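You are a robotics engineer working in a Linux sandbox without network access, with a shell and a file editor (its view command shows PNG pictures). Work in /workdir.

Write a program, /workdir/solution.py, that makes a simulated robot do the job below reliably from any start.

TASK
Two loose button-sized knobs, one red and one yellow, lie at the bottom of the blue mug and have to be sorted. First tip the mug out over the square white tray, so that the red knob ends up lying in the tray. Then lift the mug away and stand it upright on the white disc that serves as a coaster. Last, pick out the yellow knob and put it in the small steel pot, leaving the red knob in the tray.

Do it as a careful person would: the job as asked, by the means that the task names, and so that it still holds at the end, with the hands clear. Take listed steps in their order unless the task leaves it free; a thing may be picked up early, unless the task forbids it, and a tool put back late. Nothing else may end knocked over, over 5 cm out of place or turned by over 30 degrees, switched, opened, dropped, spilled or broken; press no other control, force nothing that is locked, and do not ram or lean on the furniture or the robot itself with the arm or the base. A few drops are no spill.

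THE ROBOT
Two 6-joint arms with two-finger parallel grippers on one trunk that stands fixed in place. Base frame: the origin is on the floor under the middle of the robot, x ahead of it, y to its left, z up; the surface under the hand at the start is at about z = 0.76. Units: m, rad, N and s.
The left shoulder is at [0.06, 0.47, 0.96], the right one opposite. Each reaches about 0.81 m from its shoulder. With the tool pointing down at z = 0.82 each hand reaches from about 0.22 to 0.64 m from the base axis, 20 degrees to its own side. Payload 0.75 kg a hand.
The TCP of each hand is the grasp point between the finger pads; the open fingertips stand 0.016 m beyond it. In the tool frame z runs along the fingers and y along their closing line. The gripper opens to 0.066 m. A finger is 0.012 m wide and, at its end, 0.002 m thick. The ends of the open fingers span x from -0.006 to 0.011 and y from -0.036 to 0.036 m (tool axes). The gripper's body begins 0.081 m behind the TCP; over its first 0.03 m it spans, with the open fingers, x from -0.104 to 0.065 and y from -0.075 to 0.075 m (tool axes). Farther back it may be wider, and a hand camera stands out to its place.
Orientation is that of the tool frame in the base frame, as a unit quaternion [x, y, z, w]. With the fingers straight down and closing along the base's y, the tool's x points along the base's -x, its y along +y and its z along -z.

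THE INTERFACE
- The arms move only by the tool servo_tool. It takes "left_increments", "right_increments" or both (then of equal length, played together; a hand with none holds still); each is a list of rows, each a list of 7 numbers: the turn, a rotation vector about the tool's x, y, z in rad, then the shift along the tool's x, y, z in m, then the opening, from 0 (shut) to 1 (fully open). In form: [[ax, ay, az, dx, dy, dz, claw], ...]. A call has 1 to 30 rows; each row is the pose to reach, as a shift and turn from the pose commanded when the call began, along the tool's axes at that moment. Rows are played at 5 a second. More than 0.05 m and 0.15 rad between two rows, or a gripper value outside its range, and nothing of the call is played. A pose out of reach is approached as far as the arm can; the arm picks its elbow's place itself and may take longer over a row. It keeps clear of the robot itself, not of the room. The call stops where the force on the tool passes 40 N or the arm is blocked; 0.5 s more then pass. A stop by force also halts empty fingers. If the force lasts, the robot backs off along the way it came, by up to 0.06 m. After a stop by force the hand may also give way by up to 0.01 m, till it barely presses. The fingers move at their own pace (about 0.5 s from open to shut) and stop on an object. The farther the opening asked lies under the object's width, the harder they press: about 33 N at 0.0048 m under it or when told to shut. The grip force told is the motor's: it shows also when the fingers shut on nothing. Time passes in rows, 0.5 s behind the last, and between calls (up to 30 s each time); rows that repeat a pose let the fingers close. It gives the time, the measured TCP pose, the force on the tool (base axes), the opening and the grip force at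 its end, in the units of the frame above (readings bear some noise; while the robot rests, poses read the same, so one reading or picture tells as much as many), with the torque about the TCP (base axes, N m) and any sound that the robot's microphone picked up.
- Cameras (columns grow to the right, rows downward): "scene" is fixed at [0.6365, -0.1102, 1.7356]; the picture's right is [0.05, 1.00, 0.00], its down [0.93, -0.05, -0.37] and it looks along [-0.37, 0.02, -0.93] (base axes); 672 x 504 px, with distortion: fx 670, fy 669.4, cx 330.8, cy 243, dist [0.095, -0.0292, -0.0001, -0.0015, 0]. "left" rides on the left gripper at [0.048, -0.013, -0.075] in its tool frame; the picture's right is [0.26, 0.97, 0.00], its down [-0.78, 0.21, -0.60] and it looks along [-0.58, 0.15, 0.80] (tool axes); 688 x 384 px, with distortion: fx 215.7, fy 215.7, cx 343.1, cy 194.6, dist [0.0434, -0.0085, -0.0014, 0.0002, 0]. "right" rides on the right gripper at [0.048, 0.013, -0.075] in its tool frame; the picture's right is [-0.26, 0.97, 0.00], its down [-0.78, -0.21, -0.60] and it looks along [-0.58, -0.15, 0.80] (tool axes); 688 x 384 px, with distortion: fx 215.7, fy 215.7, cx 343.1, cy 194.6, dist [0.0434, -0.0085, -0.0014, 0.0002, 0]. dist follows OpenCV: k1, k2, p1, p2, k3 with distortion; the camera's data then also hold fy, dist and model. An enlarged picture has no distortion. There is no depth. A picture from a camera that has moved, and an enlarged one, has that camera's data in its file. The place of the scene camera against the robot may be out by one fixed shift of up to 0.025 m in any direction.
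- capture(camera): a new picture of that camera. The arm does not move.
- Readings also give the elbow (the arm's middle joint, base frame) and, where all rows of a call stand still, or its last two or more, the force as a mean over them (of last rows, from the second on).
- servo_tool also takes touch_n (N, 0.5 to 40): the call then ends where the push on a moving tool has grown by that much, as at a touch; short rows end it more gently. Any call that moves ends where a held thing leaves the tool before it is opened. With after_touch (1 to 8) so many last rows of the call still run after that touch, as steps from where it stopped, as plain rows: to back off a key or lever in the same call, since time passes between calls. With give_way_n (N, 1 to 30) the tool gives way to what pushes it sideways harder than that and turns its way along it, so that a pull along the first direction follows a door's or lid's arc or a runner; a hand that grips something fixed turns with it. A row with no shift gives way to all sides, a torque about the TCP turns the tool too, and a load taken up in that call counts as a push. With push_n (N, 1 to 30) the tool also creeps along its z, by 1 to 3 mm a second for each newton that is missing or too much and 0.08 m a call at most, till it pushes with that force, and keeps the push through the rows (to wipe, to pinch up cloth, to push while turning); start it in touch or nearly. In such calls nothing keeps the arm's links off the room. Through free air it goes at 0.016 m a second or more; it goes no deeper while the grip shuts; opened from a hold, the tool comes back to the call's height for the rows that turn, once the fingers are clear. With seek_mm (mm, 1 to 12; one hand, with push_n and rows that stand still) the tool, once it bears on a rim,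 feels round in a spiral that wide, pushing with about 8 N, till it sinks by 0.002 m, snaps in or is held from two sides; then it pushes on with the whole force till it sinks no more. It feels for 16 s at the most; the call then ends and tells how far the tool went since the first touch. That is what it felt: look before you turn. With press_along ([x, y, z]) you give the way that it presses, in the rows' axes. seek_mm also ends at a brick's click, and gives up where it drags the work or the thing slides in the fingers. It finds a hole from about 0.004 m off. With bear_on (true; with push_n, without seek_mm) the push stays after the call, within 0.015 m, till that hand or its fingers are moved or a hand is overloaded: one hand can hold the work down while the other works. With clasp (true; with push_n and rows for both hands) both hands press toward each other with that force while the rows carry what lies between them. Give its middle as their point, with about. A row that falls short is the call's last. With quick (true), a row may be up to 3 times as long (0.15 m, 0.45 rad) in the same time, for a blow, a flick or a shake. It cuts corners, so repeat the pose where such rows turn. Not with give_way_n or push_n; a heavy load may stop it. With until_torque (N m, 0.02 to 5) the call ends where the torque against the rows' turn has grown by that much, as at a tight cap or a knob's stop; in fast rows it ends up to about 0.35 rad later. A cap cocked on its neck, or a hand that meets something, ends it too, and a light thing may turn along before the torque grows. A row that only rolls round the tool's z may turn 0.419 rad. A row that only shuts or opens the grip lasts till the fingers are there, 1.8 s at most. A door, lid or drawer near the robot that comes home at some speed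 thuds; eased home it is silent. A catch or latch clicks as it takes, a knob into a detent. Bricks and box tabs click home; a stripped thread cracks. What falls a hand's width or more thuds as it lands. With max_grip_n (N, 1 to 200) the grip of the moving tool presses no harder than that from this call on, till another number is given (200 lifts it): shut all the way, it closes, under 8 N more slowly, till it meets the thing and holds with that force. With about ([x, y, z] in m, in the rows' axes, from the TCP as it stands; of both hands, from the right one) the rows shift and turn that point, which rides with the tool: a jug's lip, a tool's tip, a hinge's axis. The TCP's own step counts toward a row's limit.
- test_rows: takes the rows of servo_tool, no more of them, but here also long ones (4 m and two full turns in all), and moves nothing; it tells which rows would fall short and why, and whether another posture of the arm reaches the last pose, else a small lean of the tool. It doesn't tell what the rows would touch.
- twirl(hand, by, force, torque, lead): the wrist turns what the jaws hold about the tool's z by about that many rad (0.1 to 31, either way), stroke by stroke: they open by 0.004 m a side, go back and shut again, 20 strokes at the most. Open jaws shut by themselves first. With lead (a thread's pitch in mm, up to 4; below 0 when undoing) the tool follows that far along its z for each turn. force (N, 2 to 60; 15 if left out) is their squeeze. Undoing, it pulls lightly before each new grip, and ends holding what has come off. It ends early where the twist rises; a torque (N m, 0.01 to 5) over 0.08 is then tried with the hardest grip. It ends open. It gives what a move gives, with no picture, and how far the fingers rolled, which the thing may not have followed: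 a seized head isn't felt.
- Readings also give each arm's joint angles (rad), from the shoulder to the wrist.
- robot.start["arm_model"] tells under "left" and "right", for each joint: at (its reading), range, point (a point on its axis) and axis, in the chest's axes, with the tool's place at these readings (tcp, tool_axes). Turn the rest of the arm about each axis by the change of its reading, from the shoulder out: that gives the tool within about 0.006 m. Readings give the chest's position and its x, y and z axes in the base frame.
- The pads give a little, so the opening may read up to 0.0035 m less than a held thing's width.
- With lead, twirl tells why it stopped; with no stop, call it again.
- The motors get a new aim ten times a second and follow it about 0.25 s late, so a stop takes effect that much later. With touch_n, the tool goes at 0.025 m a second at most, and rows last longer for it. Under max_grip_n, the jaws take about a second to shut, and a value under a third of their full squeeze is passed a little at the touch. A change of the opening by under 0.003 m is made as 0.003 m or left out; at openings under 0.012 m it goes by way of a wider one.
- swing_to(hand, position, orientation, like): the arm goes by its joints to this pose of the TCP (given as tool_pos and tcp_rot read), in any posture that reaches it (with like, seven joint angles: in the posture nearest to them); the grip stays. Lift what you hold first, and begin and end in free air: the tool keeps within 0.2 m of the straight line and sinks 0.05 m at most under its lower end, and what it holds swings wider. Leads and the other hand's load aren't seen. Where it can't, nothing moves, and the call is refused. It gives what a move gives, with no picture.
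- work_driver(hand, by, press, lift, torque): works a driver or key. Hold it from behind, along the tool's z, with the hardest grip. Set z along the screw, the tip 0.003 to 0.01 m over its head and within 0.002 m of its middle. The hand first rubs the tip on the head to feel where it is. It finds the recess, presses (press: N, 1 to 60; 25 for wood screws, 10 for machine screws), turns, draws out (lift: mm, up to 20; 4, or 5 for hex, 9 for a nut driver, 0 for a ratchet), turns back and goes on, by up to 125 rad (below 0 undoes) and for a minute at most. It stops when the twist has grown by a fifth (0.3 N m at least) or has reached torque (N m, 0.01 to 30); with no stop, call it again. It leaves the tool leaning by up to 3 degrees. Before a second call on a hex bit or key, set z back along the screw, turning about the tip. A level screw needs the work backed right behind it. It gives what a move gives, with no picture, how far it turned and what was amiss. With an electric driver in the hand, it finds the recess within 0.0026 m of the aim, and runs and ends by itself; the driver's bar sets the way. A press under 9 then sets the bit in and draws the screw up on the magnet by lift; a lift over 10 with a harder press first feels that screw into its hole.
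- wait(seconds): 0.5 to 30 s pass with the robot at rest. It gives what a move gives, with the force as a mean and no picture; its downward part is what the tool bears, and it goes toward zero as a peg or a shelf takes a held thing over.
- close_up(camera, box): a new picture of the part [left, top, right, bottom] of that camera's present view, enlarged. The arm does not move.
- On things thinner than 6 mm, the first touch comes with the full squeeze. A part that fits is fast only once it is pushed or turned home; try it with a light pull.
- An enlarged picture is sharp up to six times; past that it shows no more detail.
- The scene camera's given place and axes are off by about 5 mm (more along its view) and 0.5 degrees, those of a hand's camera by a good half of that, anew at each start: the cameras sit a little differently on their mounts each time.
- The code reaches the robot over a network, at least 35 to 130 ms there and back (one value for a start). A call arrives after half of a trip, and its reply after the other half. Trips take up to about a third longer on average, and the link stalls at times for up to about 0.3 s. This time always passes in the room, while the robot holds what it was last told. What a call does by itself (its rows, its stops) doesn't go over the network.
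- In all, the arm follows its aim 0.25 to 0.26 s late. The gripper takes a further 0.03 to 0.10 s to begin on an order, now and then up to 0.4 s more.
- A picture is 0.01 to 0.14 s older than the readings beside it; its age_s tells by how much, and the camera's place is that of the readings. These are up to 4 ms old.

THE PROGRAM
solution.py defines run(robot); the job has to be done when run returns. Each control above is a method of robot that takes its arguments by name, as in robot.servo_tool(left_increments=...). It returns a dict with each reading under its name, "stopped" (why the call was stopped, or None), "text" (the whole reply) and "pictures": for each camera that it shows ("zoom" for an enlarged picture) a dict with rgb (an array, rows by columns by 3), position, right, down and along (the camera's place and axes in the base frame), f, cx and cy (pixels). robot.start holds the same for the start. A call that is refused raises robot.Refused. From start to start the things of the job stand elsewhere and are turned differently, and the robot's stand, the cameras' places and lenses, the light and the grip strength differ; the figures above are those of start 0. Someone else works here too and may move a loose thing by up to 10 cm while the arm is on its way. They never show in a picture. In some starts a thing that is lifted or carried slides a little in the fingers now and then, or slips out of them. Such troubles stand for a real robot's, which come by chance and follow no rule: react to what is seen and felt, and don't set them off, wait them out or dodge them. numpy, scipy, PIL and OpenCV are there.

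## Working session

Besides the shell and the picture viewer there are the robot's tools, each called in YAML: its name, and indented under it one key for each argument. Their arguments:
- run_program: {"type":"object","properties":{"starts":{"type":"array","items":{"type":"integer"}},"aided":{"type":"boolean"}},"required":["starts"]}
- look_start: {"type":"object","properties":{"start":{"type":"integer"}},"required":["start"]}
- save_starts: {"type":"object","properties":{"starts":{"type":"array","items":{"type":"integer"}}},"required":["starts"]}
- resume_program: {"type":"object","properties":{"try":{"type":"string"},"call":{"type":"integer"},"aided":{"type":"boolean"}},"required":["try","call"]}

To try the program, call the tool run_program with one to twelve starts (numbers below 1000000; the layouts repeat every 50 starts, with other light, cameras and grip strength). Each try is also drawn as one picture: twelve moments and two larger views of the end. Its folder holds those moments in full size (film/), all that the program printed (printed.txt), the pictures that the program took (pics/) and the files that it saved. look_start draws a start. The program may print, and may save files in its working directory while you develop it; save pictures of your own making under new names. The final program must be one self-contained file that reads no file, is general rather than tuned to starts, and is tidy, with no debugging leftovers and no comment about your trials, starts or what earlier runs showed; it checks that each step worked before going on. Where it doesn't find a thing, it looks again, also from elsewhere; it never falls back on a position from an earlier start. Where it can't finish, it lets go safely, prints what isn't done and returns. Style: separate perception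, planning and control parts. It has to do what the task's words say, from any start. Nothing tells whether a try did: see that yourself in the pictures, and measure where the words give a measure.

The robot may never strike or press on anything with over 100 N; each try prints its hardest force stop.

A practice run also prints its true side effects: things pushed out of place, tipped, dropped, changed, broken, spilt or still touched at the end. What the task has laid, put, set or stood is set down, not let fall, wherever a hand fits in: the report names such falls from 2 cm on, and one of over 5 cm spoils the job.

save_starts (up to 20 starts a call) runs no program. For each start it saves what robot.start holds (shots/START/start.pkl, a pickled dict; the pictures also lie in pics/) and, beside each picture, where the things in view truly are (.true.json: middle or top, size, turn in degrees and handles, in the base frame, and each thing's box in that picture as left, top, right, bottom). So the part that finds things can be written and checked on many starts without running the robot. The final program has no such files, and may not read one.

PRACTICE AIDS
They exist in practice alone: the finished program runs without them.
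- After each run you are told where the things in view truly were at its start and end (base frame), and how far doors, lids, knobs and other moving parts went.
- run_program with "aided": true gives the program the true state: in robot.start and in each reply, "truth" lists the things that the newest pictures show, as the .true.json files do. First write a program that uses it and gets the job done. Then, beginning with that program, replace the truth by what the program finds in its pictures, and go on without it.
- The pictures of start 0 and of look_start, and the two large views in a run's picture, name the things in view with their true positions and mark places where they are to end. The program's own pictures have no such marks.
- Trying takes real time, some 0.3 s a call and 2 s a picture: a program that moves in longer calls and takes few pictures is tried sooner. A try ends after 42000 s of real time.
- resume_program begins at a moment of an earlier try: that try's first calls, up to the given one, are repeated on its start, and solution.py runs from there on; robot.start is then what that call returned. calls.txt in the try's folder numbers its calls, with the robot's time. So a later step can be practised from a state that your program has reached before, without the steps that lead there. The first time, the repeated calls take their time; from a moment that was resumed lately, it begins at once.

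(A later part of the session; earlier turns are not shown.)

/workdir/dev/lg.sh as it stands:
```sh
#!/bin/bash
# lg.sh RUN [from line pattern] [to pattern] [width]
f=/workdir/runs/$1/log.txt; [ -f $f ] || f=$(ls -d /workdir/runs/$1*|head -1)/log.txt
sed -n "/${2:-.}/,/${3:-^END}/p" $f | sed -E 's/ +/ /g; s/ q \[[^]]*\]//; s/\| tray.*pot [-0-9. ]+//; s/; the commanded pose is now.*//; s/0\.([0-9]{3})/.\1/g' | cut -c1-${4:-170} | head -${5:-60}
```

```bash
cd /workdir; dev/lg.sh 038_start20 . '^END' 190 150
```

```text
> survey #0 t=0.0
 l follow #1 at [0.23 0.32 1.17] err [-2.3 3.6 4.8] 1.6° w 65.9 F 13
 r follow #2 at [ 0.23 -0.32 1.17] err [-1.5 -1.1 4.4] 1.1° w 65.9 F 8
 look #3 scene ['tray', 'disc', 'mug', 'pot'] -> disc,mug,pot,tray,turn mug 17.9 8.4 -0.4° | mug .473 -.382 .807 t0 y8 | knob .444 -.386 .775 t0 y8 | knob .466 -.383 .775 t0 y8
 look #4 right ['tray', 'disc', 'mug', 'pot'] -> mug,pot,tray mug 1.9 8.6 -0.5° | mug .473 -.382 .807 t0 y8 | knob .444 -.386 .775 t0 y8 | knob .466 -.383 .775 t0 y8
 look #5 left ['disc'] -> disc,mug,pot,tray mug 2.8 8.7 -0.6° | mug .473 -.382 .807 t0 y8 | knob .444 -.386 .775 t0 y8 | knob .466 -.383 .775 t0 y8
 r follow #6 at [ 0.26 -0.2 1.12] err [-1.4 -1. 6.2] 1.2° w 65.9 F 15
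 look #7 right [] -> disc,mug,pot,tray,turn mug 2.4 9.9 0.1° | mug .473 -.382 .807 t0 y8 | knob .444 -.386 .775 t0 y8 | knob .466 -.383 .775 t0 y8
 l follow #8 at [0.26 0.2 1.12] err [-1.7 3. 7.8] 1.3° w 65.9 F 16
 look #9 left [] -> disc,mug,pot,tray,turn mug 4.1 8.7 0.5° | mug .473 -.382 .807 t0 y8 | knob .444 -.386 .775 t0 y8 | knob .466 -.383 .775 t0 y8
 look #10 scene [] -> disc,mug,pot,tray,turn mug 4.3 7.8 0.1° | mug .473 -.382 .807 t0 y8 | knob .444 -.386 .775 t0 y8 | knob .466 -.383 .775 t0 y8
> calibrate #10 t=10.8 left
> confirm #10 t=10.8 tray
 look #11 scene ['tray'] -> disc,mug,pot,tray,turn mug 4.2 7.6 -0.1° | mug .473 -.382 .807 t0 y8 | knob .444 -.386 .775 t0 y8 | knob .466 -.383 .775 t0 y8
 r follow #12 at [ 0.23 -0.32 1.17] err [-2. -0.3 3.5] 1.1° w 65.9 F 13
 l follow #13 at [ .398 -.051 .834] err [ 1.4 -4.7 14.3] 1.4° w 65.9 F 13
 fingers #14 left True [-2. -1.8 0. -0.2 1.8 0.1]
> calibrate #14 t=19.1 right
> confirm #14 t=19.1 tray
 look #15 scene ['tray'] -> disc,mug,tray,turn mug 4.2 7.8 -0.3° | mug .473 -.382 .807 t0 y8 | knob .444 -.386 .775 t0 y8 | knob .466 -.383 .775 t0 y8
 l follow #16 at [0.23 0.32 1.17] err [-3.5 4.3 5.5] 1.5° w 65.9 F 8
 r follow #17 at [ .415 -.114 .829] err [3.2 3. 8.4] 1.2° w 65.9 F 22
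 fingers #18 right True [-0.1 0.4 -0.3 1.9 -0.6 -0.4]
> tip_mug #18 t=31.4
> hold_mug #18 t=31.4
> take_mug #18 t=31.4 right
> locate #18 t=31.4 right mug
 r follow #19 at [ .478 -.373 1.018] err [0.9 2.1 7. ] 1.1° w 65.9 F 7
 look #20 right ['mug'] -> mug,turn mug 4.9 6.6 -0.2° | mug .473 -.382 .807 t0 y8 | knob .444 -.386 .775 t0 y8 | knob .466 -.383 .775 t0 y8
> close_in #20 t=35.9 right
 r follow #21 at [ .423 -.383 0.91 ] err [2.9 0.8 5.7] 1.1° w 34.0 F 12
 r settle x1 #22 at [ .423 -.383 0.91 ] err [1.7 0.8 3.3] 0.6° w 34.0 F 6
 look #23 right [] -> disc,mug,tray,turn mug 6.1 6.7 -0.0° | mug .473 -.382 .807 t0 y8 | knob .444 -.386 .775 t0 y8 | knob .466 -.383 .775 t0 y8
 r follow #24 at [ .424 -.383 .885] err [1.6 1.6 4.3] 0.5° w 34.0 F 6
 r settle x1 #25 at [ .424 -.383 .885] err [0.2 1.3 1.5] 0.3° w 34.0 F 5
 look #26 right [] -> disc,mug,tray mug 6.3 6.6 -0.1° | mug .473 -.382 .807 t0 y8 | knob .444 -.386 .775 t0 y8 | knob .466 -.383 .775 t0 y8
 r follow #27 at [ .424 -.383 .885] err [-0.8 1.4 0.7] 0.3° w 34.0 F 5
 r follow #28 at [ .424 -.383 .835] err [-0.4 1.2 1.2] 0.7° w 34.0 F 6
> lift_mug #28 t=46.0 right
 grip .000 -> .0050
 r follow #30 at [ .424 -.383 .865] err [1.1 1.9 0.1] 0.5° w 4.9 F 14
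> set_mug_aside #30 t=49.2 right
> confirm #30 t=49.2 tray
 look #31 scene ['tray'] -> disc,pot,tray | mug .476 -.385 .837 t1 y4 | knob .446 -.387 .805 t1 y4 | knob .468 -.385 .805 t1 y4
> stand_mug #31 t=49.2 right
> check_hold #31 t=49.2 right
 held #32 depth 18.9 turn [ 0.7 -0.9 -5.4] | mug .476 -.385 .837 t1 y4 | knob .446 -.387 .805 t1 y4 | knob .468 -.385 .805 t1 y4
 r follow #34 at [ .352 -0.07 .869] err [ 3.1 0. -0.8] 0.4° w 4.9 F 19
> confirm #34 t=57.5 tray
 look #35 scene ['tray'] -> disc,pot,tray | mug .404 -.061 .842 t1 y16 | knob .397 -.062 .810 t1 y16
> check_hold #35 t=57.5 right
 held #36 depth 18.2 turn [ 0. -0.5 -0.5] | mug .404 -.061 .842 t1 y16 | knob .397 -.062 .810 t1 y16
 r follow #37 at [ .352 -0.07 .865] err [ 2.8 -0.4 0.3] 0.7° w 4.9 F 21
 r follow #38 at [ .352 -0.07 0.85 ] err [ 3.3 -0.6 -0.8] 0.9° w 4.9 F 3
 r follow #39 at [ .352 -.069 .832] err [3.6 1.5 5.4] 0.6° w 4.9 F 12
> leave_mug #40 t=62.6 right
 grip .034 -> .0339
 r follow #42 at [ .357 -.069 .904] err [ 1.7 0.2 -0.4] 0.5° w 33.9 F 9
> take_mug #42 t=65.8 left
> locate #42 t=65.8 left mug
 r follow #43 at [ 0.23 -0.32 1.17] err [-0.1 0.9 -1.2] 0.4° w 65.9 F 7
 l follow #44 at [0.35 .013 1.005] err [-0. 1. 11.9] 1.5° w 65.9 F 21
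 look #45 left ['mug'] -> tray mug 6.4 5.5 -1.7° | mug .407 -.059 .811 t0 y17 | knob .400 -.061 .779 t0 y17
 look #46 scene ['mug'] -> disc,mug,tray,turn mug 4.2 5.1 0.3° | mug .407 -.059 .811 t0 y17 | knob .379 -.067 .779 t0 y17 | knob .400 -.061 .779 t0 y17
 look #47 right ['mug'] -> pot,tray mug 4.0 4.8 0.3° | mug .407 -.059 .811 t0 y17 | knob .379 -.067 .779 t0 y17 | knob .400 -.061 .779 t0 y17
 l follow #48 at [ .305 -.022 1.022] err [ 0.4 1.2 12.6] 1.3° w 65.9 F 25
 look #49 left ['mug'] -> disc,mug,pot,tray mug 6.0 5.0 0.4° | mug .407 -.059 .811 t0 y17 | knob .379 -.067 .779 t0 y17 | knob .400 -.061 .779 t0 y17
PRINT #49 t=84 Trying again: the left hand can't reach the mug.
> recover #49 t=84.5
 l follow #50 at [0.23 0.32 1.17] err [-3.2 3.9 4.9] 1.4° w 65.9 F 10
> tip_mug #50 t=89.7
> hold_mug #50 t=89.7
> recover_mug #50 t=89.7
> locate #50 t=89.7 right mug
 r follow #51 at [ .374 -.085 1.02 ] err [ 2.4 -1.4 0.2] 0.5° w 65.9 F 22
 look #52 right ['mug'] -> disc,mug,tray,turn mug 5.9 5.2 -0.1° | mug .407 -.059 .811 t0 y17 | knob .379 -.067 .779 t0 y17 | knob .400 -.061 .779 t0 y17
> take_mug #52 t=93.8 right
> locate #52 t=93.8 right mug
 r follow #53 at [ .374 -.085 1.02 ] err [ 0.7 -0.7 -0.9] 0.6° w 65.9 F 4
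 look #54 right ['mug'] -> disc,mug,tray,turn mug 5.5 5.5 -0.3° | mug .407 -.059 .811 t0 y17 | knob .379 -.067 .779 t0 y17 | knob .400 -.061 .779 t0 y17
> close_in #54 t=95.8 right
 r follow #55 at [ .359 -0.07 .913] err [ 2.9 -1.2 0.2] 0.6° w 33.9 F 4
 look #56 right [] -> mug,pot,tray,turn mug 6.0 5.6 -0.7° | mug .407 -.059 .811 t0 y17 | knob .379 -.067 .779 t0 y17 | knob .400 -.061 .779 t0 y17
 r follow #57 at [ 0.36 -.069 .888] err [ 1.3 -0.3 -0.1] 0.5° w 33.9 F 6
 look #58 right [] -> mug,pot,tray,turn mug 6.1 5.2 -1.2° | mug .407 -.059 .811 t0 y17 | knob .379 -.067 .779 t0 y17 | knob .400 -.061 .779 t0 y17
 r follow #59 at [ 0.36 -.069 .888] err [ 0.9 -0.6 -1.3] 0.5° w 33.9 F 22
 r follow #60 at [ 0.36 -.069 .838] err [1.3 0.1 0.6] 0.4° w 33.9 F 7
> lift_mug #60 t=103.1 right
 grip .000 -> .0048
 r follow #62 at [ 0.36 -.069 .868] err [ 1.7 0.5 -0.4] 0.5° w 4.8 F 12
> set_mug_aside #62 t=106.1 right
> confirm #62 t=106.1 tray
 look #63 scene ['tray'] -> disc,pot,tray | mug .412 -.064 .842 t0 y10 | knob .383 -.069 .809 t0 y11 | knob .405 -.064 .809 t0 y11
> stand_mug #63 t=106.1 right
> check_hold #63 t=106.1 right
 held #64 depth 21.5 turn [ 0.4 -1.1 -6.6] | mug .412 -.064 .842 t0 y10 | knob .405 -.064 .809 t0 y11
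 r follow #65 at [ .343 -0.07 .867] err [ 2.5 -0.4 -0.6] 0.7° w 4.8 F 23
> confirm #65 t=108.0 tray
 look #66 scene ['tray'] -> disc,pot,tray | mug .395 -.060 .840 t1 y16 | knob .388 -.061 .808 t1 y16
> check_hold #66 t=108.0 right
 held #67 depth 20.7 turn [-0.1 -0.3 -0.3] | mug .395 -.060 .840 t1 y16 | knob .388 -.061 .808 t1 y16
 r follow #68 at [ .343 -0.07 .862] err [1.5 0.8 2.5] 0.7° w 4.8 F 15
 r settle x3 #71 at [ .343 -0.07 .862] err [ 1.2 -0.7 -0.8] 0.2° w 4.8 F 22
 r follow #72 at [ .343 -0.07 .847] err [ 0.7 -1.5 -1. ] 0.6° w 4.8 F 4
 r follow #73 at [ .343 -.069 .829] err [1.4 0.5 8. ] 0.5° w 4.8 F 14
> leave_mug #74 t=116.3 right
 grip .034 -> .0337
 r follow #76 at [ .344 -0.07 .903] err [-1.6 -0.8 -1. ] 0.5° w 33.7 F 9
> take_mug #76 t=119.5 left
> locate #76 t=119.5 left mug
 r follow #77 at [ 0.23 -0.32 1.17] err [-2.3 1.7 -1.4] 0.5° w 65.8 F 9
 l follow #78 at [.336 .014 1.005] err [ 0.5 0.4 12.9] 1.4° w 65.9 F 20
 look #79 left ['mug'] -> tray mug 6.0 4.1 -0.3° | mug .393 -.058 .811 t0 y15 | knob .386 -.059 .779 t0 y16
 look #80 scene ['mug'] -> disc,mug,tray,turn mug 4.2 3.6 0.9° | mug .393 -.058 .811 t0 y15 | knob .364 -.066 .779 t0 y16 | knob .386 -.059 .779 t0 y16
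 look #81 right ['mug'] -> mug,pot,tray mug 5.0 4.1 0.9° | mug .393 -.058 .811 t0 y15 | knob .364 -.066 .779 t0 y16 | knob .386 -.059 .779 t0 y16
 l follow #82 at [ .292 -.019 1.022] err [-0.4 0.9 12.2] 1.3° w 65.9 F 26
 look #83 left ['mug'] -> disc,mug,pot,tray mug 5.4 4.2 1.0° | mug .393 -.058 .811 t0 y15 | knob .364 -.066 .779 t0 y16 | knob .386 -.059 .779 t0 y16
> close_in #83 t=135.2 left
PRINT #83 t=135 Trying again: the left arm can't get there.
> recover #83 t=135.2
 l follow #84 at [0.23 0.32 1.17] err [-3.6 3.9 4.3] 1.5° w 65.9 F 10
> tip_mug #84 t=141.0
> hold_mug #84 t=141.0
> recover_mug #84 t=141.0
> locate #84 t=141.0 right mug
 r follow #85 at [ 0.36 -.085 1.02 ] err [ 0.2 -2. -0.3] 0.3° w 65.8 F 22
 look #86 right ['mug'] -> disc,mug,tray,turn mug 5.4 4.4 0.5° | mug .393 -.058 .811 t0 y15 | knob .364 -.066 .779 t0 y16 | knob .386 -.059 .779 t0 y16
> take_mug #86 t=145.2 left
> locate #86 t=145.2 left mug
 r follow #87 at [ 0.23 -0.32 1.17] err [-2.8 1.1 -4.3] 0.9° w 65.8 F 10
 l follow #88 at [.336 .014 1.005] err [-0.7 1.3 12.3] 1.4° w 65.9 F 19
 look #89 left ['mug'] -> mug,tray,turn mug 5.3 4.3 0.6° | mug .393 -.058 .811 t0 y15 | knob .364 -.066 .779 t0 y16 | knob .386 -.059 .779 t0 y16
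> close_in #89 t=155.2 left
 l follow #90 at [ .361 -.027 .913] err [ 1.8 -1.5 13.3] 1.5° w 34.0 F 31
 l settle x1 #91 at [ .361 -.027 .913] err [-0.8 1.2 0.8] 0.2° w 34.0 F 12
 look #92 left [] -> mug,tray,turn mug 5.3 4.2 0.3° | mug .393 -.058 .811 t0 y15 | knob .364 -.066 .779 t0 y16 | knob .386 -.059 .779 t0 y16
 l follow #93 at [ .361 -.027 .888] err [ 0.1 -0.1 5.1] 0.6° w 34.0 F 39
 l settle x3 #96 at [ .361 -.027 .888] err [-0.5 -0.5 3.4] 0.4° w 34.0 F 33
 look #97 left [] -> mug,tray,turn mug 5.5 4.2 0.2° | mug .393 -.058 .811 t0 y15 | knob .364 -.066 .779 t0 y16 | knob .386 -.059 .779 t0 y16
 l follow #98 at [ .362 -.027 .888] err [ 0.5 -0.6 2.1] 0.1° w 34.0 F 34
 l follow #99 at [ .362 -.027 .838] err [-1. 1.1 -2. ] 0.4° w 34.0 F 23
> lift_mug #99 t=167.9 left
 grip .000 -> .0050
 l follow #101 at [ .362 -.027 .868] err [ 0.1 -0.7 3.5] 0.5° w 5.0 F 12
> confirm #101 t=171.0 tray
 look #102 scene ['tray'] -> disc,pot,tray | mug .394 -.059 .847 t0 y17 | knob .366 -.067 .815 t0 y17 | knob .387 -.060 .815 t0 y17
> check_hold #102 t=171.0 left
 held #103 depth 22.3 turn [-0.1 -0.6 2.6] | mug .394 -.059 .848 t0 y17 | knob .366 -.067 .815 t0 y17 | knob .387 -.060 .815 t0 y17
 !! #104 t=175.8 stopped in row 17 (left hand): the force on the tool passed its limit at 40 N (the readings are from after the stop)
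 !! #105 t=177.9 stopped in row 8 (left hand): the force on the tool passed its limit at 40 N (the readings are from after the stop)
```

```bash
cd /workdir; dev/lg.sh 038_start20 '#105' '^END' 190 50; sed -n 330,603p dev/src/e_job.py
```

```text
 !! #105 t=177.9 stopped in row 8 (left hand): the force on the tool passed its limit at 40 N (the readings are from after the stop)
 !! #106 t=179.8 stopped in row 7 (left hand): the force on the tool passed its limit at 40 N (the readings are from after the stop)
 l follow #106 FAILED at [ .363 -.025 .891] err [-0.4 -4. 2.1] 71.0° w 5.0 F 20
PRINT #106 t=180 Trying again: the left arm can't get there.
> recover #106 t=179.8
> tip_mug #106 t=179.8
> hold_mug #106 t=179.8
> confirm #106 t=179.8 tray
 look #107 scene ['tray'] -> disc,pot,tray | mug .385 .001 .868 t2 y103 | knob .392 -.028 .836 t2 y103 | knob .386 -.007 .835 t2 y103
> check_hold #107 t=179.8 left
 held #108 depth 22.1 turn [-0.1 -0.4 1.3] | mug .385 .001 .868 t1 y103 | knob .392 -.028 .836 t1 y103 | knob .386 -.007 .835 t1 y103
 !! #109 t=184.0 stopped in row 14 (left hand): the force on the tool passed its limit at 40 N (the readings are from after the stop)
 !! #110 t=185.3 stopped in row 4 (left hand): the force on the tool passed its limit at 40 N (the readings are from after the stop)
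 !! #111 t=187.5 stopped in row 8 (left hand): the force on the tool passed its limit at 40 N (the readings are from after the stop)
 l follow #111 FAILED at [ .362 -.024 .891] err [ 1.1 -2.4 16.6] 4.4° w 5.0 F 18
PRINT #111 t=188 Trying again: the left arm can't get there.
PRINT #111 t=188 Stopping: dev: looping. Not done: tip the mug out over the tray; stand the mug on the disc; put the yellow knob in the pot.
> give_up #111 t=187.5
> set_mug_aside #111 t=187.5 left
> confirm #111 t=187.5 tray
 look #112 scene ['tray'] -> disc,pot,tray | mug .337 .007 .882 t3 y168 | knob .367 .001 .851 t3 y169 | knob .345 .004 .850 t3 y169
> stand_mug #112 t=187.5 left
> check_hold #112 t=187.5 left
 held #113 depth 21.8 turn [-0.1 -0.3 0.4] | mug .337 .007 .882 t3 y168 | knob .367 .001 .850 t3 y169 | knob .345 .004 .849 t3 y169
 l follow #115 at [ .353 -.033 .866] err [ 1.5 -2.1 10. ] 1.1° w 5.0 F 13
> confirm #115 t=196.8 tray
 look #116 scene ['tray'] -> disc,pot,tray | mug .391 -.058 .848 t1 y28 | knob .365 -.072 .816 t1 y29 | knob .384 -.061 .816 t1 y29
> check_hold #116 t=196.8 left
 held #117 depth 17.1 turn [-0.2 -0.3 -1.2] | mug .391 -.058 .848 t1 y28 | knob .365 -.072 .816 t1 y29 | knob .384 -.061 .816 t1 y29
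 l follow #118 at [ .353 -.032 .866] err [ 1.2 -1.6 3.4] 0.5° w 5.0 F 4
 l settle x1 #119 at [ .353 -.032 .866] err [ 0.9 -1.1 1.6] 0.4° w 5.0 F 2
 l follow #120 at [ .353 -.032 .851] err [ 1.3 -1.1 5.8] 0.6° w 5.0 F 15
 l follow #121 at [ .352 -.033 .833] err [ 2.4 -2.8 12.4] 1.5° w 5.0 F 8
> leave_mug #122 t=203.3 left
 grip .034 -> .0342
 l follow #124 at [ .356 -.033 .917] err [-0.7 -1.7 15.3] 1.6° w 34.2 F 10
> recover #124 t=206.4
 l follow #125 at [0.23 0.32 1.17] err [-2.3 4.5 3.9] 1.4° w 65.9 F 8
END #125 t=212
        return min(options, key=lambda tool: tool[1, 3], default=self.lookout("right"))

    def knobs_are_out(self):
        """Whether both knobs show in the tray, to the cameras that the mug leaves free."""
        seen = set()
        for camera, closer in (("right", False), ("scene", False), ("right", True)):
            if len(seen) < 2 and (not closer or self.travel(self.right, self.view_tray_from_right())):
                seen.update(self.spot_knobs(camera, lambda: self.world.inside("tray")))
                seen &= set(self.world.knobs)
        self.park(self.right)
        return len(seen) > 1

    def check_before_resting(self):
        """The mug is put away only once it has been emptied, or has been tipped a second time."""
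        if self.pourings < 2 and not self.knobs_are_out():
            self.go_back(self.tip_mug, "the knobs don't both show in the tray")
        self.confirm("disc", ["scene", "left"])

    def mug_is_on_disc(self):
        world = self.world
        standing = "mug" in world.known and not world.mug_fallen
        return standing and level_length(world.place("mug") - world.place("disc")) < 0.014

    def rest_mug(self):
        hand, way_back, self.way_back = self.left, self.way_back, []
        if way_back:
            hand.follow(way_back, step=0.015, angle=0.055)
        if not self.mug_is_on_disc():
            self.hold_mug()
            self.confirm("disc", self.others(hand), np.inf)
            self.stand_mug(hand, [self.world.place("disc") + DISC_HEIGHT * Z], self.check_before_resting)
        self.locate(hand, "mug")
        self.confirm("disc", ["left", "scene"], np.inf)
        if not self.mug_is_on_disc():
            raise Setback("the mug is off the middle of the disc")

    # ---- the knobs ----

    def spot_knobs(self, camera, area):
        return self.world.note_knobs(self.cameras.knobs_in(camera, area))

    def nearer_hand(self, point):
        return self.left if point[1] > -0.05 else self.right

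    def holds_knob(self, name):
        """Look into the pot or the mug for a knob."""
        for choice in range(3):
            self.locate(self.left, name)
            if self.overlook(self.left, self.world.place(name), 0.24, choice) and \
                    self.cameras.knobs_in("left", lambda: self.world.inside(name)):
                return True
        return False

    def inspect(self, knob, choice=0):
        """Look at a knob from close by; tells whether it was seen."""
        hand = self.nearer_hand(knob.centre)
        arrived = self.overlook(hand, knob.centre, 0.19, choice)
        return arrived and knob in self.spot_knobs(hand.side, lambda: self.world.around(knob))

    def count_knobs(self):
        """Account for both knobs. Leaves those that lie in the open in the world; returns how many are in the pot."""
        world, sightings = self.world, Counter()

        def sure():
            """The knobs that have been seen twice; those seen once get a second look."""
            for knob in [knob for knob, count in sightings.items() if count == 1]:
                if knob in world.knobs and sum(sightings[other] > 1 for other in world.knobs) < 2:
                    sightings[knob] += 1 if self.inspect(knob) else -1
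            return [knob for knob, count in sightings.most_common() if count > 1 and knob in world.knobs][:2]

        for hand in self.hands.values():
            self.park(hand)
        self.confirm("tray", ["scene", "right", "left"], np.inf)
        for camera in ("right", "left", "scene"):
            sightings.update(self.spot_knobs(camera, lambda: world.inside("tray")))
        potted = len(sure()) < 2 and self.holds_knob("pot")
        for corner in itertools.product((-0.06, 0.06), repeat=2):
            target = apply(world.thing("tray"), np.array([*corner, 0]))
            hand = self.nearer_hand(target)
            if len(sure()) + potted < 2 and self.overlook(hand, target, 0.27):
                sightings.update(self.spot_knobs(hand.side, lambda: world.inside("tray")))
        world.knobs = sure()
        if len(world.knobs) + potted < 2 and self.holds_knob("mug"):
            self.go_back(self.tip_mug, "a knob is still in the mug")
        middles = [np.array([x, y, TABLE]) for x in (0.29, 0.46) for y in np.arange(-0.42, 0.5, 0.17)]
        likeliest = (world.place("tray") + world.place("pot")) / 2
        for middle in sorted(middles, key=lambda point: np.linalg.norm(point - likeliest)):
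            hand = self.nearer_hand(middle)
            if len(sure()) + potted < 2 and self.overlook(hand, middle, 0.3):
                sightings.update(self.spot_knobs(hand.side, lambda: world.on_table(middle, 0.1)))
        world.knobs = sure()
        if len(world.knobs) + potted != 2:
            raise Setback("the two knobs can't be made out")
        return potted

    def colours_are_clear(self):
        return np.ptp([knob.yellowness for knob in self.world.knobs]) > CLEAR_COLOUR

    def sort_knobs(self):
        world = self.world
        for hand in self.hands.values():
            if hand.hold:
                self.lay_knob(hand, 0.0)
        for _ in range(8):
            potted = self.count_knobs()
            for choice, knob in itertools.product((0, 4), [] if potted else list(world.knobs)):
                if not self.colours_are_clear():
                    self.inspect(knob, choice)
            if len(world.knobs) + potted != 2:
                continue
            red, *yellow = sorted(world.knobs, key=lambda knob: knob.yellowness)
            if potted and red.yellowness > CLEAR_COLOUR:
                raise Failure("the wrong knob is in the pot")
            if not world.in_tray(red.centre):
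                self.shift_knob(red)
            elif yellow:
                self.pot_knob(yellow[0])
            elif self.mug_is_on_disc():
                return
            else:
                self.go_back(self.rest_mug, "the mug is no longer on the disc")
        raise Failure("the knobs can't be sorted")

    def pinches(self, hand, knob):
        return plan_knob_pinches(Room(self.world, without=[knob]), hand.side, knob)

    def pot_knob(self, knob):
        """Bring the knob that is taken for the yellow one to the pot, or at least nearer to that."""
        # Where two knobs touch, the colour of one may have been put down to the other.
        apart = np.ptp([other.centre for other in self.world.knobs], axis=0).max() > 0.03
        hand, clear = self.left, apart and self.colours_are_clear()
        if not self.pinches(hand, knob):
            return self.shift_knob(knob)
        self.take_knob(hand, knob)
        if not clear:
            knob.yellowness = self.held_colour(hand)
            if knob.yellowness < CLEAR_COLOUR:
                return self.lay_knob(hand, knob.yellowness)
        self.confirm("pot", self.others(hand), np.inf)
        for _ in range(3):
            before = self.world.place("pot")
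            way = plan_lowering(Room(self.world), hand.side, hand.tool, before + POT_DEPTH * Z, hand.points, 0.08)
            hand.move(way and way[0], 0.004, step=0.025, angle=0.12)
            seen = any("pot" in self.cameras.look(camera, "pot") for camera in [hand.side] + self.others(hand))
            if seen and np.linalg.norm(self.world.place("pot") - before) < 0.015:
                return self.leave_in_pot(hand, pose(way[1][:3, :3], self.world.place("pot") + POT_DEPTH * Z))
        self.lay_knob(hand, knob.yellowness)

    def shift_knob(self, knob):
        """Bring a knob to a clear spot in the tray, or drag it free if no hand can pinch it."""
        for hand in (self.left, self.right):
            if self.pinches(hand, knob):
                self.take_knob(hand, knob)
                return self.lay_knob(hand, knob.yellowness)
        for hand in sorted(self.hands.values(), key=lambda hand: np.linalg.norm(knob.centre - SHOULDER[hand.side])):
            if plan_drags(Room(self.world, without=[knob]), hand.side, knob):
                return self.drag_knob(hand, knob)
        raise Failure("a knob can't be reached")

    def hover(self, hand, knob, plan):
        """Come to just short of the pose that `plan()` gives for a knob, correcting by sight. Returns that pose."""
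        self.make_room(hand)
        for _ in range(4):
            tool = plan()
            goal = backed(tool, 0.045)
            near = np.abs(twist_between(hand.tool, goal) / [0.2, 0.2, 0.2, 0.015, 0.015, 0.015]).max() < 1
            hand.move([goal] if near else self.way(hand, goal, 0.015), 0.002)
            if knob not in self.spot_knobs(hand.side, lambda: self.world.around(knob)):
                raise Setback("the knob is not where it was")
            error = twist_between(tool, plan())
            if np.linalg.norm(error[:3]) < 0.01 and np.linalg.norm(error[3:]) < 0.003:
                break
        return plan()

    def take_knob(self, hand, knob):
        """Pinch a knob and lift it a little."""
        def plan():
            options = self.pinches(hand, knob)
            if not options:
                raise Setback("the knob can't be pinched")
            pinch = min(options[:4], key=lambda option: round(angle_between(hand.tool, option.axes), 2))
            hand.opening = pinch.opening / FULL_OPENING
            return knob_pinch(knob, pinch.axes, pinch.offset)

        tool = self.hover(hand, knob, plan)
        hand.move([backed(tool, 0.03)], 0.0015, step=0.01)
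        hand.move([tool], step=0.007)
        hand.settle(tool, 0.002, tries=2)
        opening = hand.reading.width
        if not 0.012 < hand.grip(0) < 0.026:
            hand.grip(opening)
            raise Setback("the fingers missed the knob")
        self.world.knobs.remove(knob)
        hand.hold = Hold("knob", inverse(knob.place) @ tool)
        hand.move([backed(tool, 0.035)], step=0.01)
        if not any("tray" in self.cameras.look(camera) for camera in ["scene", *self.hands]):
            self.release_knob(hand, tool, 0.035)
            raise Setback("the tray came up with the knob")

    def drag_knob(self, hand, knob):
        def plan():
            options = plan_drags(Room(self.world, without=[knob]), hand.side, knob)
            if not options:
                raise Setback("the knob can't be dragged")
            return min(options[:3], key=lambda option: round(angle_between(hand.tool, option[0]), 2))

        self.hover(hand, knob, lambda: plan()[0])
        first, last = plan()
        hand.opening = 0.0
        hand.move([shifted(first, 0.012 * Z)], 0.0015, step=0.01)
        hand.follow([shifted(first, -0.005 * Z), shifted(last, -0.005 * Z), shifted(last, 0.04 * Z)], step=0.004)

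    def held_colour(self, hand):
        """How much yellower the held knob is than the other, seen afresh now that they are apart."""
        for other in self.world.knobs:
            other.yellowness = 0.0
        for camera in self.others(hand):
            self.spot_knobs(camera, lambda: self.world.inside("tray"))
        view = self.cameras.view(hand.side)
        colour = yellowness(view, self.world.mount(view), apply(inverse(hand.hold.grip), 1.2 * KNOB_POINTS))
        colour -= sum(other.yellowness for other in self.world.knobs)
        return colour if abs(colour) > CLEAR_COLOUR else colour + self.show_knob(hand)

    def show_knob(self, hand):
        """Turn the underside of the held knob to the right hand's camera; returns the yellowness seen on it."""
        viewer, vantage = self.right, self.view_tray_from_right()
        hand.move(plan_showing(Room(self.world), hand.side, hand.tool, hand.points, apply(vantage, CAMERA_IN_TOOL)))
        self.travel(viewer, vantage)
        knob = apply(hand.tool @ inverse(hand.hold.grip), 2 * KNOB_POINTS)
        view = self.cameras.zoom(viewer.side, knob)
        colour = yellowness(view, self.world.camera(view), knob) if view else 0.0
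        self.park(viewer)
        return colour

    def lay_knob(self, hand, colour):
        """Put the held knob down on a clear spot in the tray."""
        room = Room(self.world)
        spot = plan_clear_spots(room)[0]
        way = plan_lowering(room, hand.side, hand.tool, spot + (hand.load[:, 2].max() + 0.001) * Z, hand.points, 0.04)
        hand.move(way and way[0], 0.003, step=0.025, angle=0.12)
        self.release_knob(hand, way[1], 0.04)
        hand.move([backed(way[1], 0.04)], step=0.015)
        self.world.knobs.append(Knob(shifted(STANCES[0], spot), colour))

    def release_knob(self, hand, tool, hover):
        """Go straight down to a pose and open the fingers a little."""
        hand.move([shifted(tool, hover * Z)], 0.002)
        hand.move([tool], step=0.01)
        hand.settle(tool, 0.002, tries=2)
        hand.hold = None
        hand.grip(hand.reading.width + 0.006)

    def leave_in_pot(self, hand, tool):
        """Let the knob go deep in the pot. The fingers come out shut, so that they can't catch on its rim."""
        self.release_knob(hand, tool, 0.075)
        if hand.grip(0) > 0.009:
            hand.move([shifted(tool, 0.01 * Z)])
            hand.grip(hand.reading.width + 0.007)
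            hand.grip(0)
        hand.move([shifted(tool, 0.075 * Z)], step=0.015)


def run(robot):
    job, troubles = Job(robot), (Failure, robot.Refused, np.linalg.LinAlgError)
    try:
        job.work()
        for hand in job.hands.values():
            job.park(hand)
    except troubles as failure:
        print("Stopping: %s. Not done: %s." % (failure, "; ".join(job.to_do) or "draw the hands back"))
        try:
            job.give_up()
        except troubles as second:
            print("The hands could not be cleared: %s." % second)
```

```bash
cd /workdir; cat dev/src/a_base.py; cat dev/wrap.py
```

```text
"""Tip two knobs out of a mug into a tray, stand the mug on a disc, put the yellow knob in a pot.

The parts, in order: geometry, perception, planning, control, and the steps of the job.
Units are metres, radians and newtons. A pose is a 4 x 4 matrix in the base frame.
"""
import copy
import itertools
from collections import Counter, namedtuple

import cv2
import numpy as np
from scipy.linalg import block_diag
from scipy.spatial.transform import Rotation

# ======================================================================================
# Geometry: the things, poses and the arm
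# ======================================================================================

TABLE = 0.76
TRAY_HALF, TRAY_HEIGHT, TRAY_FLOOR, TRAY_INNER = 0.12, 0.03, 0.003, 0.114
DISC_RADIUS, DISC_HEIGHT = 0.06, 0.001
POT_RADIUS, POT_HEIGHT, POT_FLOOR = 0.047, 0.085, 0.007
MUG_RADIUS, MUG_HEIGHT, MUG_FLOOR, MUG_WALL = 0.039, 0.095, 0.007, 0.004
KNOB_RADIUS, KNOB_TOP_RADIUS, KNOB_HEIGHT = 0.01, 0.008, 0.016
# Middle line of the handle in the mug's frame: x toward the handle, z up from the foot.
HANDLE = np.array([[0.043, 0, 0.0775], [0.0495, 0, 0.0804], [0.0595, 0, 0.0763], [0.067, 0, 0.0662],
                   [0.069, 0, 0.054], [0.065, 0, 0.040], [0.056, 0, 0.0256], [0.0446, 0, 0.0166]])

FULL_OPENING = 0.066
UPPER_ARM, ELBOW_KINK, FOREARM, HAND_LENGTH = np.hypot(0.3, 0.06), np.arctan2(0.06, 0.3), 0.3, 0.2
SHOULDER = {"left": np.array([0.06, 0.47, 0.96]), "right": np.array([0.06, -0.47, 0.96])}
# The left arm counts its waist and both rolls the other way round.
JOINT_SIGNS = {"left": np.array([-1, 1, 1, -1, 1, -1]), "right": np.ones(6)}
# Cross-sections of a finger in the tool's frame: z, its span in x, and its span outward from the half opening.
FINGER = np.array([[0.016, -0.0012, 0.0084, 0, 0.0024], [-0.01, -0.0103, 0.0138, 0.0026, 0.0134],
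                   [-0.036, -0.0194, 0.0192, 0, 0.024], [-0.047, -0.026, 0.026, 0, 0.026],
                   [-0.072, -0.026, 0.026, 0, 0.026], [-0.081, -0.026, 0.026, 0, 0.042]])
FINGERTIP, TIP_HALF_WIDTH = np.array([0.0036, 0, 0.016]), 0.005
CAMERA_IN_TOOL = np.array([0.048, 0, -0.075])
TOOL_IN_WRIST = np.array([[0.0, 0, 1], [0, 1, 0], [-1, 0, 0]])

X, Y, Z = np.eye(3)


def unit(v):
    return v / np.maximum(np.linalg.norm(v, axis=-1, keepdims=True), 1e-12)


def wrap(angle):
    return (angle + np.pi) % (2 * np.pi) - np.pi


def heading(angle):
    return np.array([np.cos(angle), np.sin(angle), 0.0])


def bearing(v):
    return np.arctan2(v[1], v[0])


def level_length(v):
    """The length of a vector, or of each of many, seen from above."""
    return np.hypot(v[..., 0], v[..., 1])


def turn(rotation_vector):
    return cv2.Rodrigues(np.asarray(rotation_vector, float))[0]


def turn_vector(matrix):
    return Rotation.from_matrix(matrix).as_rotvec()


def angle_between(a, b):
    """The angle between two sets of axes, or those of two poses."""
    return np.linalg.norm(turn_vector(b[:3, :3] @ a[:3, :3].T))


def pose(rotation=None, position=(0, 0, 0)):
    result = np.eye(4)
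    if rotation is not None:
        result[:3, :3] = rotation
    result[:3, 3] = position
    return result


def upright(position, yaw=0.0):
    return pose(turn(Z * yaw), position)


def inverse(p):
    return pose(p[:3, :3].T, -p[:3, :3].T @ p[:3, 3])


def apply(p, points):
    return points @ p[:3, :3].T + p[:3, 3]


def shifted(p, shift):
    return pose(p[:3, :3], p[:3, 3] + shift)


def nudged(p, twist):
    """The pose turned about its own origin and shifted, both along the outer axes."""
    return pose(turn(twist[:3]) @ p[:3, :3], p[:3, 3] + twist[3:])


def twist_between(a, b):
    return np.r_[turn_vector(b[:3, :3] @ a[:3, :3].T), b[:3, 3] - a[:3, 3]]


def distance_between(a, b):
    """How far apart two poses are, a turn counting as the way it takes at a hand's length."""
    return np.linalg.norm(twist_between(a, b) * np.repeat([HAND_LENGTH, 1], 3))


def between(a, b, step=0.02, angle=0.1):
    """Poses along the straight way from a (left out) to b."""
    twist = twist_between(a, b)
    count = int(max(1, np.ceil(np.linalg.norm(twist[3:]) / step), np.ceil(np.linalg.norm(twist[:3]) / angle)))
    return [nudged(a, twist * k / count) for k in range(1, count + 1)]


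def pointing(azimuth, lean):
    """Tool axes for fingers that lean from straight down toward an azimuth, hand camera trailing."""
    return turn(Z * azimuth) @ turn(Y * (np.pi - lean))


def arm_chain(side, joints):
    """The elbow, the wrist and the tool's pose at these joint angles."""
    q = joints * JOINT_SIGNS[side]
    waist = turn(Z * q[0])
    elbow = SHOULDER[side] + UPPER_ARM * (waist @ turn(Y * (q[1] + ELBOW_KINK)))[:, 2]
    forearm = waist @ turn(Y * (q[1] + q[2] - np.pi / 2))
    wrist = elbow + FOREARM * forearm[:, 0]
    axes = forearm @ turn(X * q[3]) @ turn(Y * q[4]) @ turn(X * q[5]) @ TOOL_IN_WRIST
    return elbow, wrist, pose(axes, wrist + HAND_LENGTH * axes[:, 2])


def tool_at(side, joints):
    return arm_chain(side, joints)[2]


def postures(side, tool):
    """The joint angles, elbow up, that reach a tool pose: none, or one for each bend of the wrist."""
    reach = tool[:3, 3] - HAND_LENGTH * tool[:3, 2] - SHOULDER[side]
    cosine = (reach @ reach - UPPER_ARM ** 2 - FOREARM ** 2) / (2 * UPPER_ARM * FOREARM)
    if abs(cosine) > 1:
        return []
    bend, waist = np.arccos(cosine), bearing(reach)
    lean = np.arctan2(level_length(reach), reach[2]) - np.arctan2(FOREARM * np.sin(bend), UPPER_ARM + FOREARM * cosine)
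    w = (turn(Z * waist) @ turn(Y * (lean + bend - np.pi / 2))).T @ tool[:3, :3] @ TOOL_IN_WRIST.T
    return [JOINT_SIGNS[side] * [waist, lean - ELBOW_KINK, bend + ELBOW_KINK, np.arctan2(s * w[1, 0], -s * w[2, 0]),
                                 s * np.arccos(np.clip(w[0, 0], -1, 1)), np.arctan2(s * w[0, 1], s * w[0, 2])]
            for s in (1, -1)]


def finger_corners(width, sign, sections, margin=0.0):
    return np.array([[x, sign * (width / 2 + y), z + margin] for z, low, high, inner, outer in sections
                     for x in (low - margin, high + margin) for y in (inner - margin, outer + margin)])


def ring(radius, height, count):
    """Points of a level circle, anticlockwise, and their tangents."""
    angles = np.arange(count) * 2 * np.pi / count
    outward = np.c_[np.cos(angles), np.sin(angles), np.zeros(count)]
    return radius * outward + height * Z, np.cross(Z, outward)


# Points on the things' surfaces, each in its own frame.
MUG_BODY = np.vstack([ring(MUG_RADIUS, height, 20)[0] for height in np.linspace(0, MUG_HEIGHT, 5)] + [np.zeros((1, 3))])
MUG_POINTS = np.vstack([MUG_BODY] + [HANDLE + [0.005, s * 0.008, 0] for s in (1, -1)])
POT_POINTS = np.vstack([ring(POT_RADIUS + 0.002, height, 20)[0] for height in (0, POT_HEIGHT + 0.002)])
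KNOB_POINTS = np.vstack([ring(KNOB_RADIUS, -KNOB_HEIGHT / 2, 16)[0],
                         ring(KNOB_TOP_RADIUS, KNOB_HEIGHT / 2 + 0.001, 16)[0]])


class Failure(Exception):
    """A step can't be carried out."""


class Setback(Failure):
    """A step has gone wrong, but may be tried again."""
"""dev-only logging wrapper round the robot and the job"""
import sys,copy,pickle,builtins,time,traceback,functools; sys.path.insert(0,'/workdir/dev')
import whole
from whole import *
from t_world import truths,err
np.set_printoptions(precision=3,suppress=True,linewidth=200)
def log(*a):
    with open('log.txt','a') as f: builtins.print(*a,file=f)
class Spy:
    def __init__(s,robot): s.r=robot;s.start=robot.start;s.n=0;s.t=0;s.truth=None;s.Refused=robot.Refused
    def __getattr__(s,name):
        f=getattr(s.r,name)
        def call(**k):
            r=f(**k);s.n+=1;s.t=r.get('time',s.t)
            if name in('capture','close_up'): s.truth=r.get('truth')
            else:
                s.force={k:np.linalg.norm(r[k+'_force']) for k in('left','right')}
                extra=[l[:230] for l in r['text'].split('\n') if not l.startswith(('left_','right_','chest','time','right joints allow','left joints allow','stops so far'))]
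                if extra or r['stopped']: log('   !! #%d t=%.1f'%(s.n,s.t),r['stopped'],extra)
            return r
        return call
def brief(truth):
    o=''
    for t in truth or []:
        if 'centre' in t and t['name'] in('mug','spare knob'): o+=' | %s %.3f %.3f %.3f t%d y%d'%(t['name'][-4:],*t['centre'],t['tilt'],t['yaw'])
    return o
def instrument(robot,keep=False):
    spy=Spy(robot);views=[]
    def wrapm(cls,name,after):
        f=getattr(cls,name)
        @functools.wraps(f)
        def g(self,*a,**k):
            t0=time.process_time()
            if cls is whole.Job: log('> %s #%d t=%.1f'%(name,spy.n,spy.t),*[getattr(x,'side',x) for x in a if isinstance(x,(str,whole.Hand))])
            r=f(self,*a,**k)
            if after: after(self,a,k,r,time.process_time()-t0)
            return r
        setattr(cls,name,g)
    for n,f in list(vars(whole.Job).items()):
        if callable(f) and not isinstance(f,staticmethod) and not n.startswith('_') and n not in('travel','way','others','unconfirmed','nearer_hand','pinches','mug_grip','mug_is_on_disc','colours_are_clear','make_room','park','overlook','spot_knobs','work','view_tray_from_right'): wrapm(whole.Job,n,None)
    def moved(h,goal,tag,r):
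        e=twist_between(goal,h.tool)
        log('   %s %s #%d %s at'%(h.side[0],tag,spy.n,'' if r else 'FAILED'),goal[:3,3],'err',(e[3:]*1e3).round(1),'%.1f°'%np.degrees(np.linalg.norm(e[:3])),'q',h.reading.joints.round(1),'w %.1f F %.0f'%(h.reading.width*1e3,spy.force[h.side]))
    depth=[0];st=whole.Hand.settle
    def settle(h,goal,*a,**k):
        depth[0]+=1;n=spy.n;r=st(h,goal,*a,**k);depth[0]-=1
        if spy.n>n: moved(h,goal,'settle x%d'%(spy.n-n),r)
        return r
    whole.Hand.settle=settle
    wrapm(whole.Hand,'follow',lambda h,a,k,r,dt: depth[0] or moved(h,a[0][-1],'follow',r))
    wrapm(whole.Hand,'grip',lambda h,a,k,r,dt: log('   grip %.3f -> %.4f'%(a[0],r)))
    def looked(W,a,k,r,dt):
        v=a[0];log('   look #%d'%spy.n,v.reading.side if v.reading else 'scene',list(a[1]) if len(a)>1 else '','->',','.join(sorted(r)),'|',err(W,truths(spy.truth or [])),brief(spy.truth))
    wrapm(whole.World,'observe',looked)
    vi=whole.View.__init__
    def vinit(v,picture,reading=None):
        vi(v,picture,reading);v.picture=picture
    whole.View.__init__=vinit
    ob=whole.World.observe
    def observe(W,v,wanted=()):
        dump('look',v,W,wanted=list(wanted))
        return ob(W,v,wanted)
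    whole.World.observe=observe
    def dump(tag,v,W,**k):
        pic=dict(v.picture);pic['rgb']=cv2.imencode('.png',pic['rgb'])[1]
        with open('looks.pkl','ab') as f: pickle.dump(dict(tag=tag,n=spy.n,picture=pic,reading=v.reading and tuple(v.reading),clear=cv2.imencode('.png',v.clear)[1],world=copy.deepcopy({**W.__dict__,'knobs':[(k.place,k.yellowness) for k in W.knobs]}),truth=spy.truth,**k),f)
    spy.dump=dump
    fk=whole.find_knobs
    def find_knobs(v,cam,area):
        dump('knob',v,spy.world,area=tuple(area));r=fk(v,cam,area)
        log('   knobs #%d'%spy.n,v.reading.side if v.reading else 'scene','->',*['%s t%d y%d'%(k.centre,np.degrees(np.arccos(k.place[2,2])),k.yellowness) for k in r],brief([t for t in spy.truth or [] if t['name']!='mug']));return r
    whole.find_knobs=find_knobs
    hm=whole.held_mug
    def held_mug(v,cam,grip):
        dump('held',v,spy.world,grip=grip);r=hm(v,cam,grip)
        log('   held #%d'%spy.n,None if r is None else 'depth %.1f'%((.095-r[2,3])*1e3)+' turn %s'%np.degrees(turn_vector((inverse(grip)@r)[:3,:3])).round(1),brief(spy.truth));return r
    whole.held_mug=held_mug
    wi=whole.World.__init__
    def winit(W): wi(W);spy.world=W
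    whole.World.__init__=winit
    said=Counter()
    def say(*a):
        log('PRINT #%d t=%.0f'%(spy.n,spy.t),*a);said[a[0]]+=1
        if said[a[0]]>2 and a[0].startswith('Try'): raise whole.Failure('dev: looping')
    whole.print=say
    wrapm(whole.World,'fit_fingers',lambda W,a,k,r,dt: log('   fingers #%d'%spy.n,a[0].reading.side,r,(W.state[W.slots[a[0].reading.side,'mount']]*1e3).round(1)))
    hc=whole.Job.held_colour
    def held_colour(j,h): r=hc(j,h);log('   held colour %.0f'%r,[round(k.yellowness) for k in j.world.knobs]);return r
    whole.Job.held_colour=held_colour
    return spy
```

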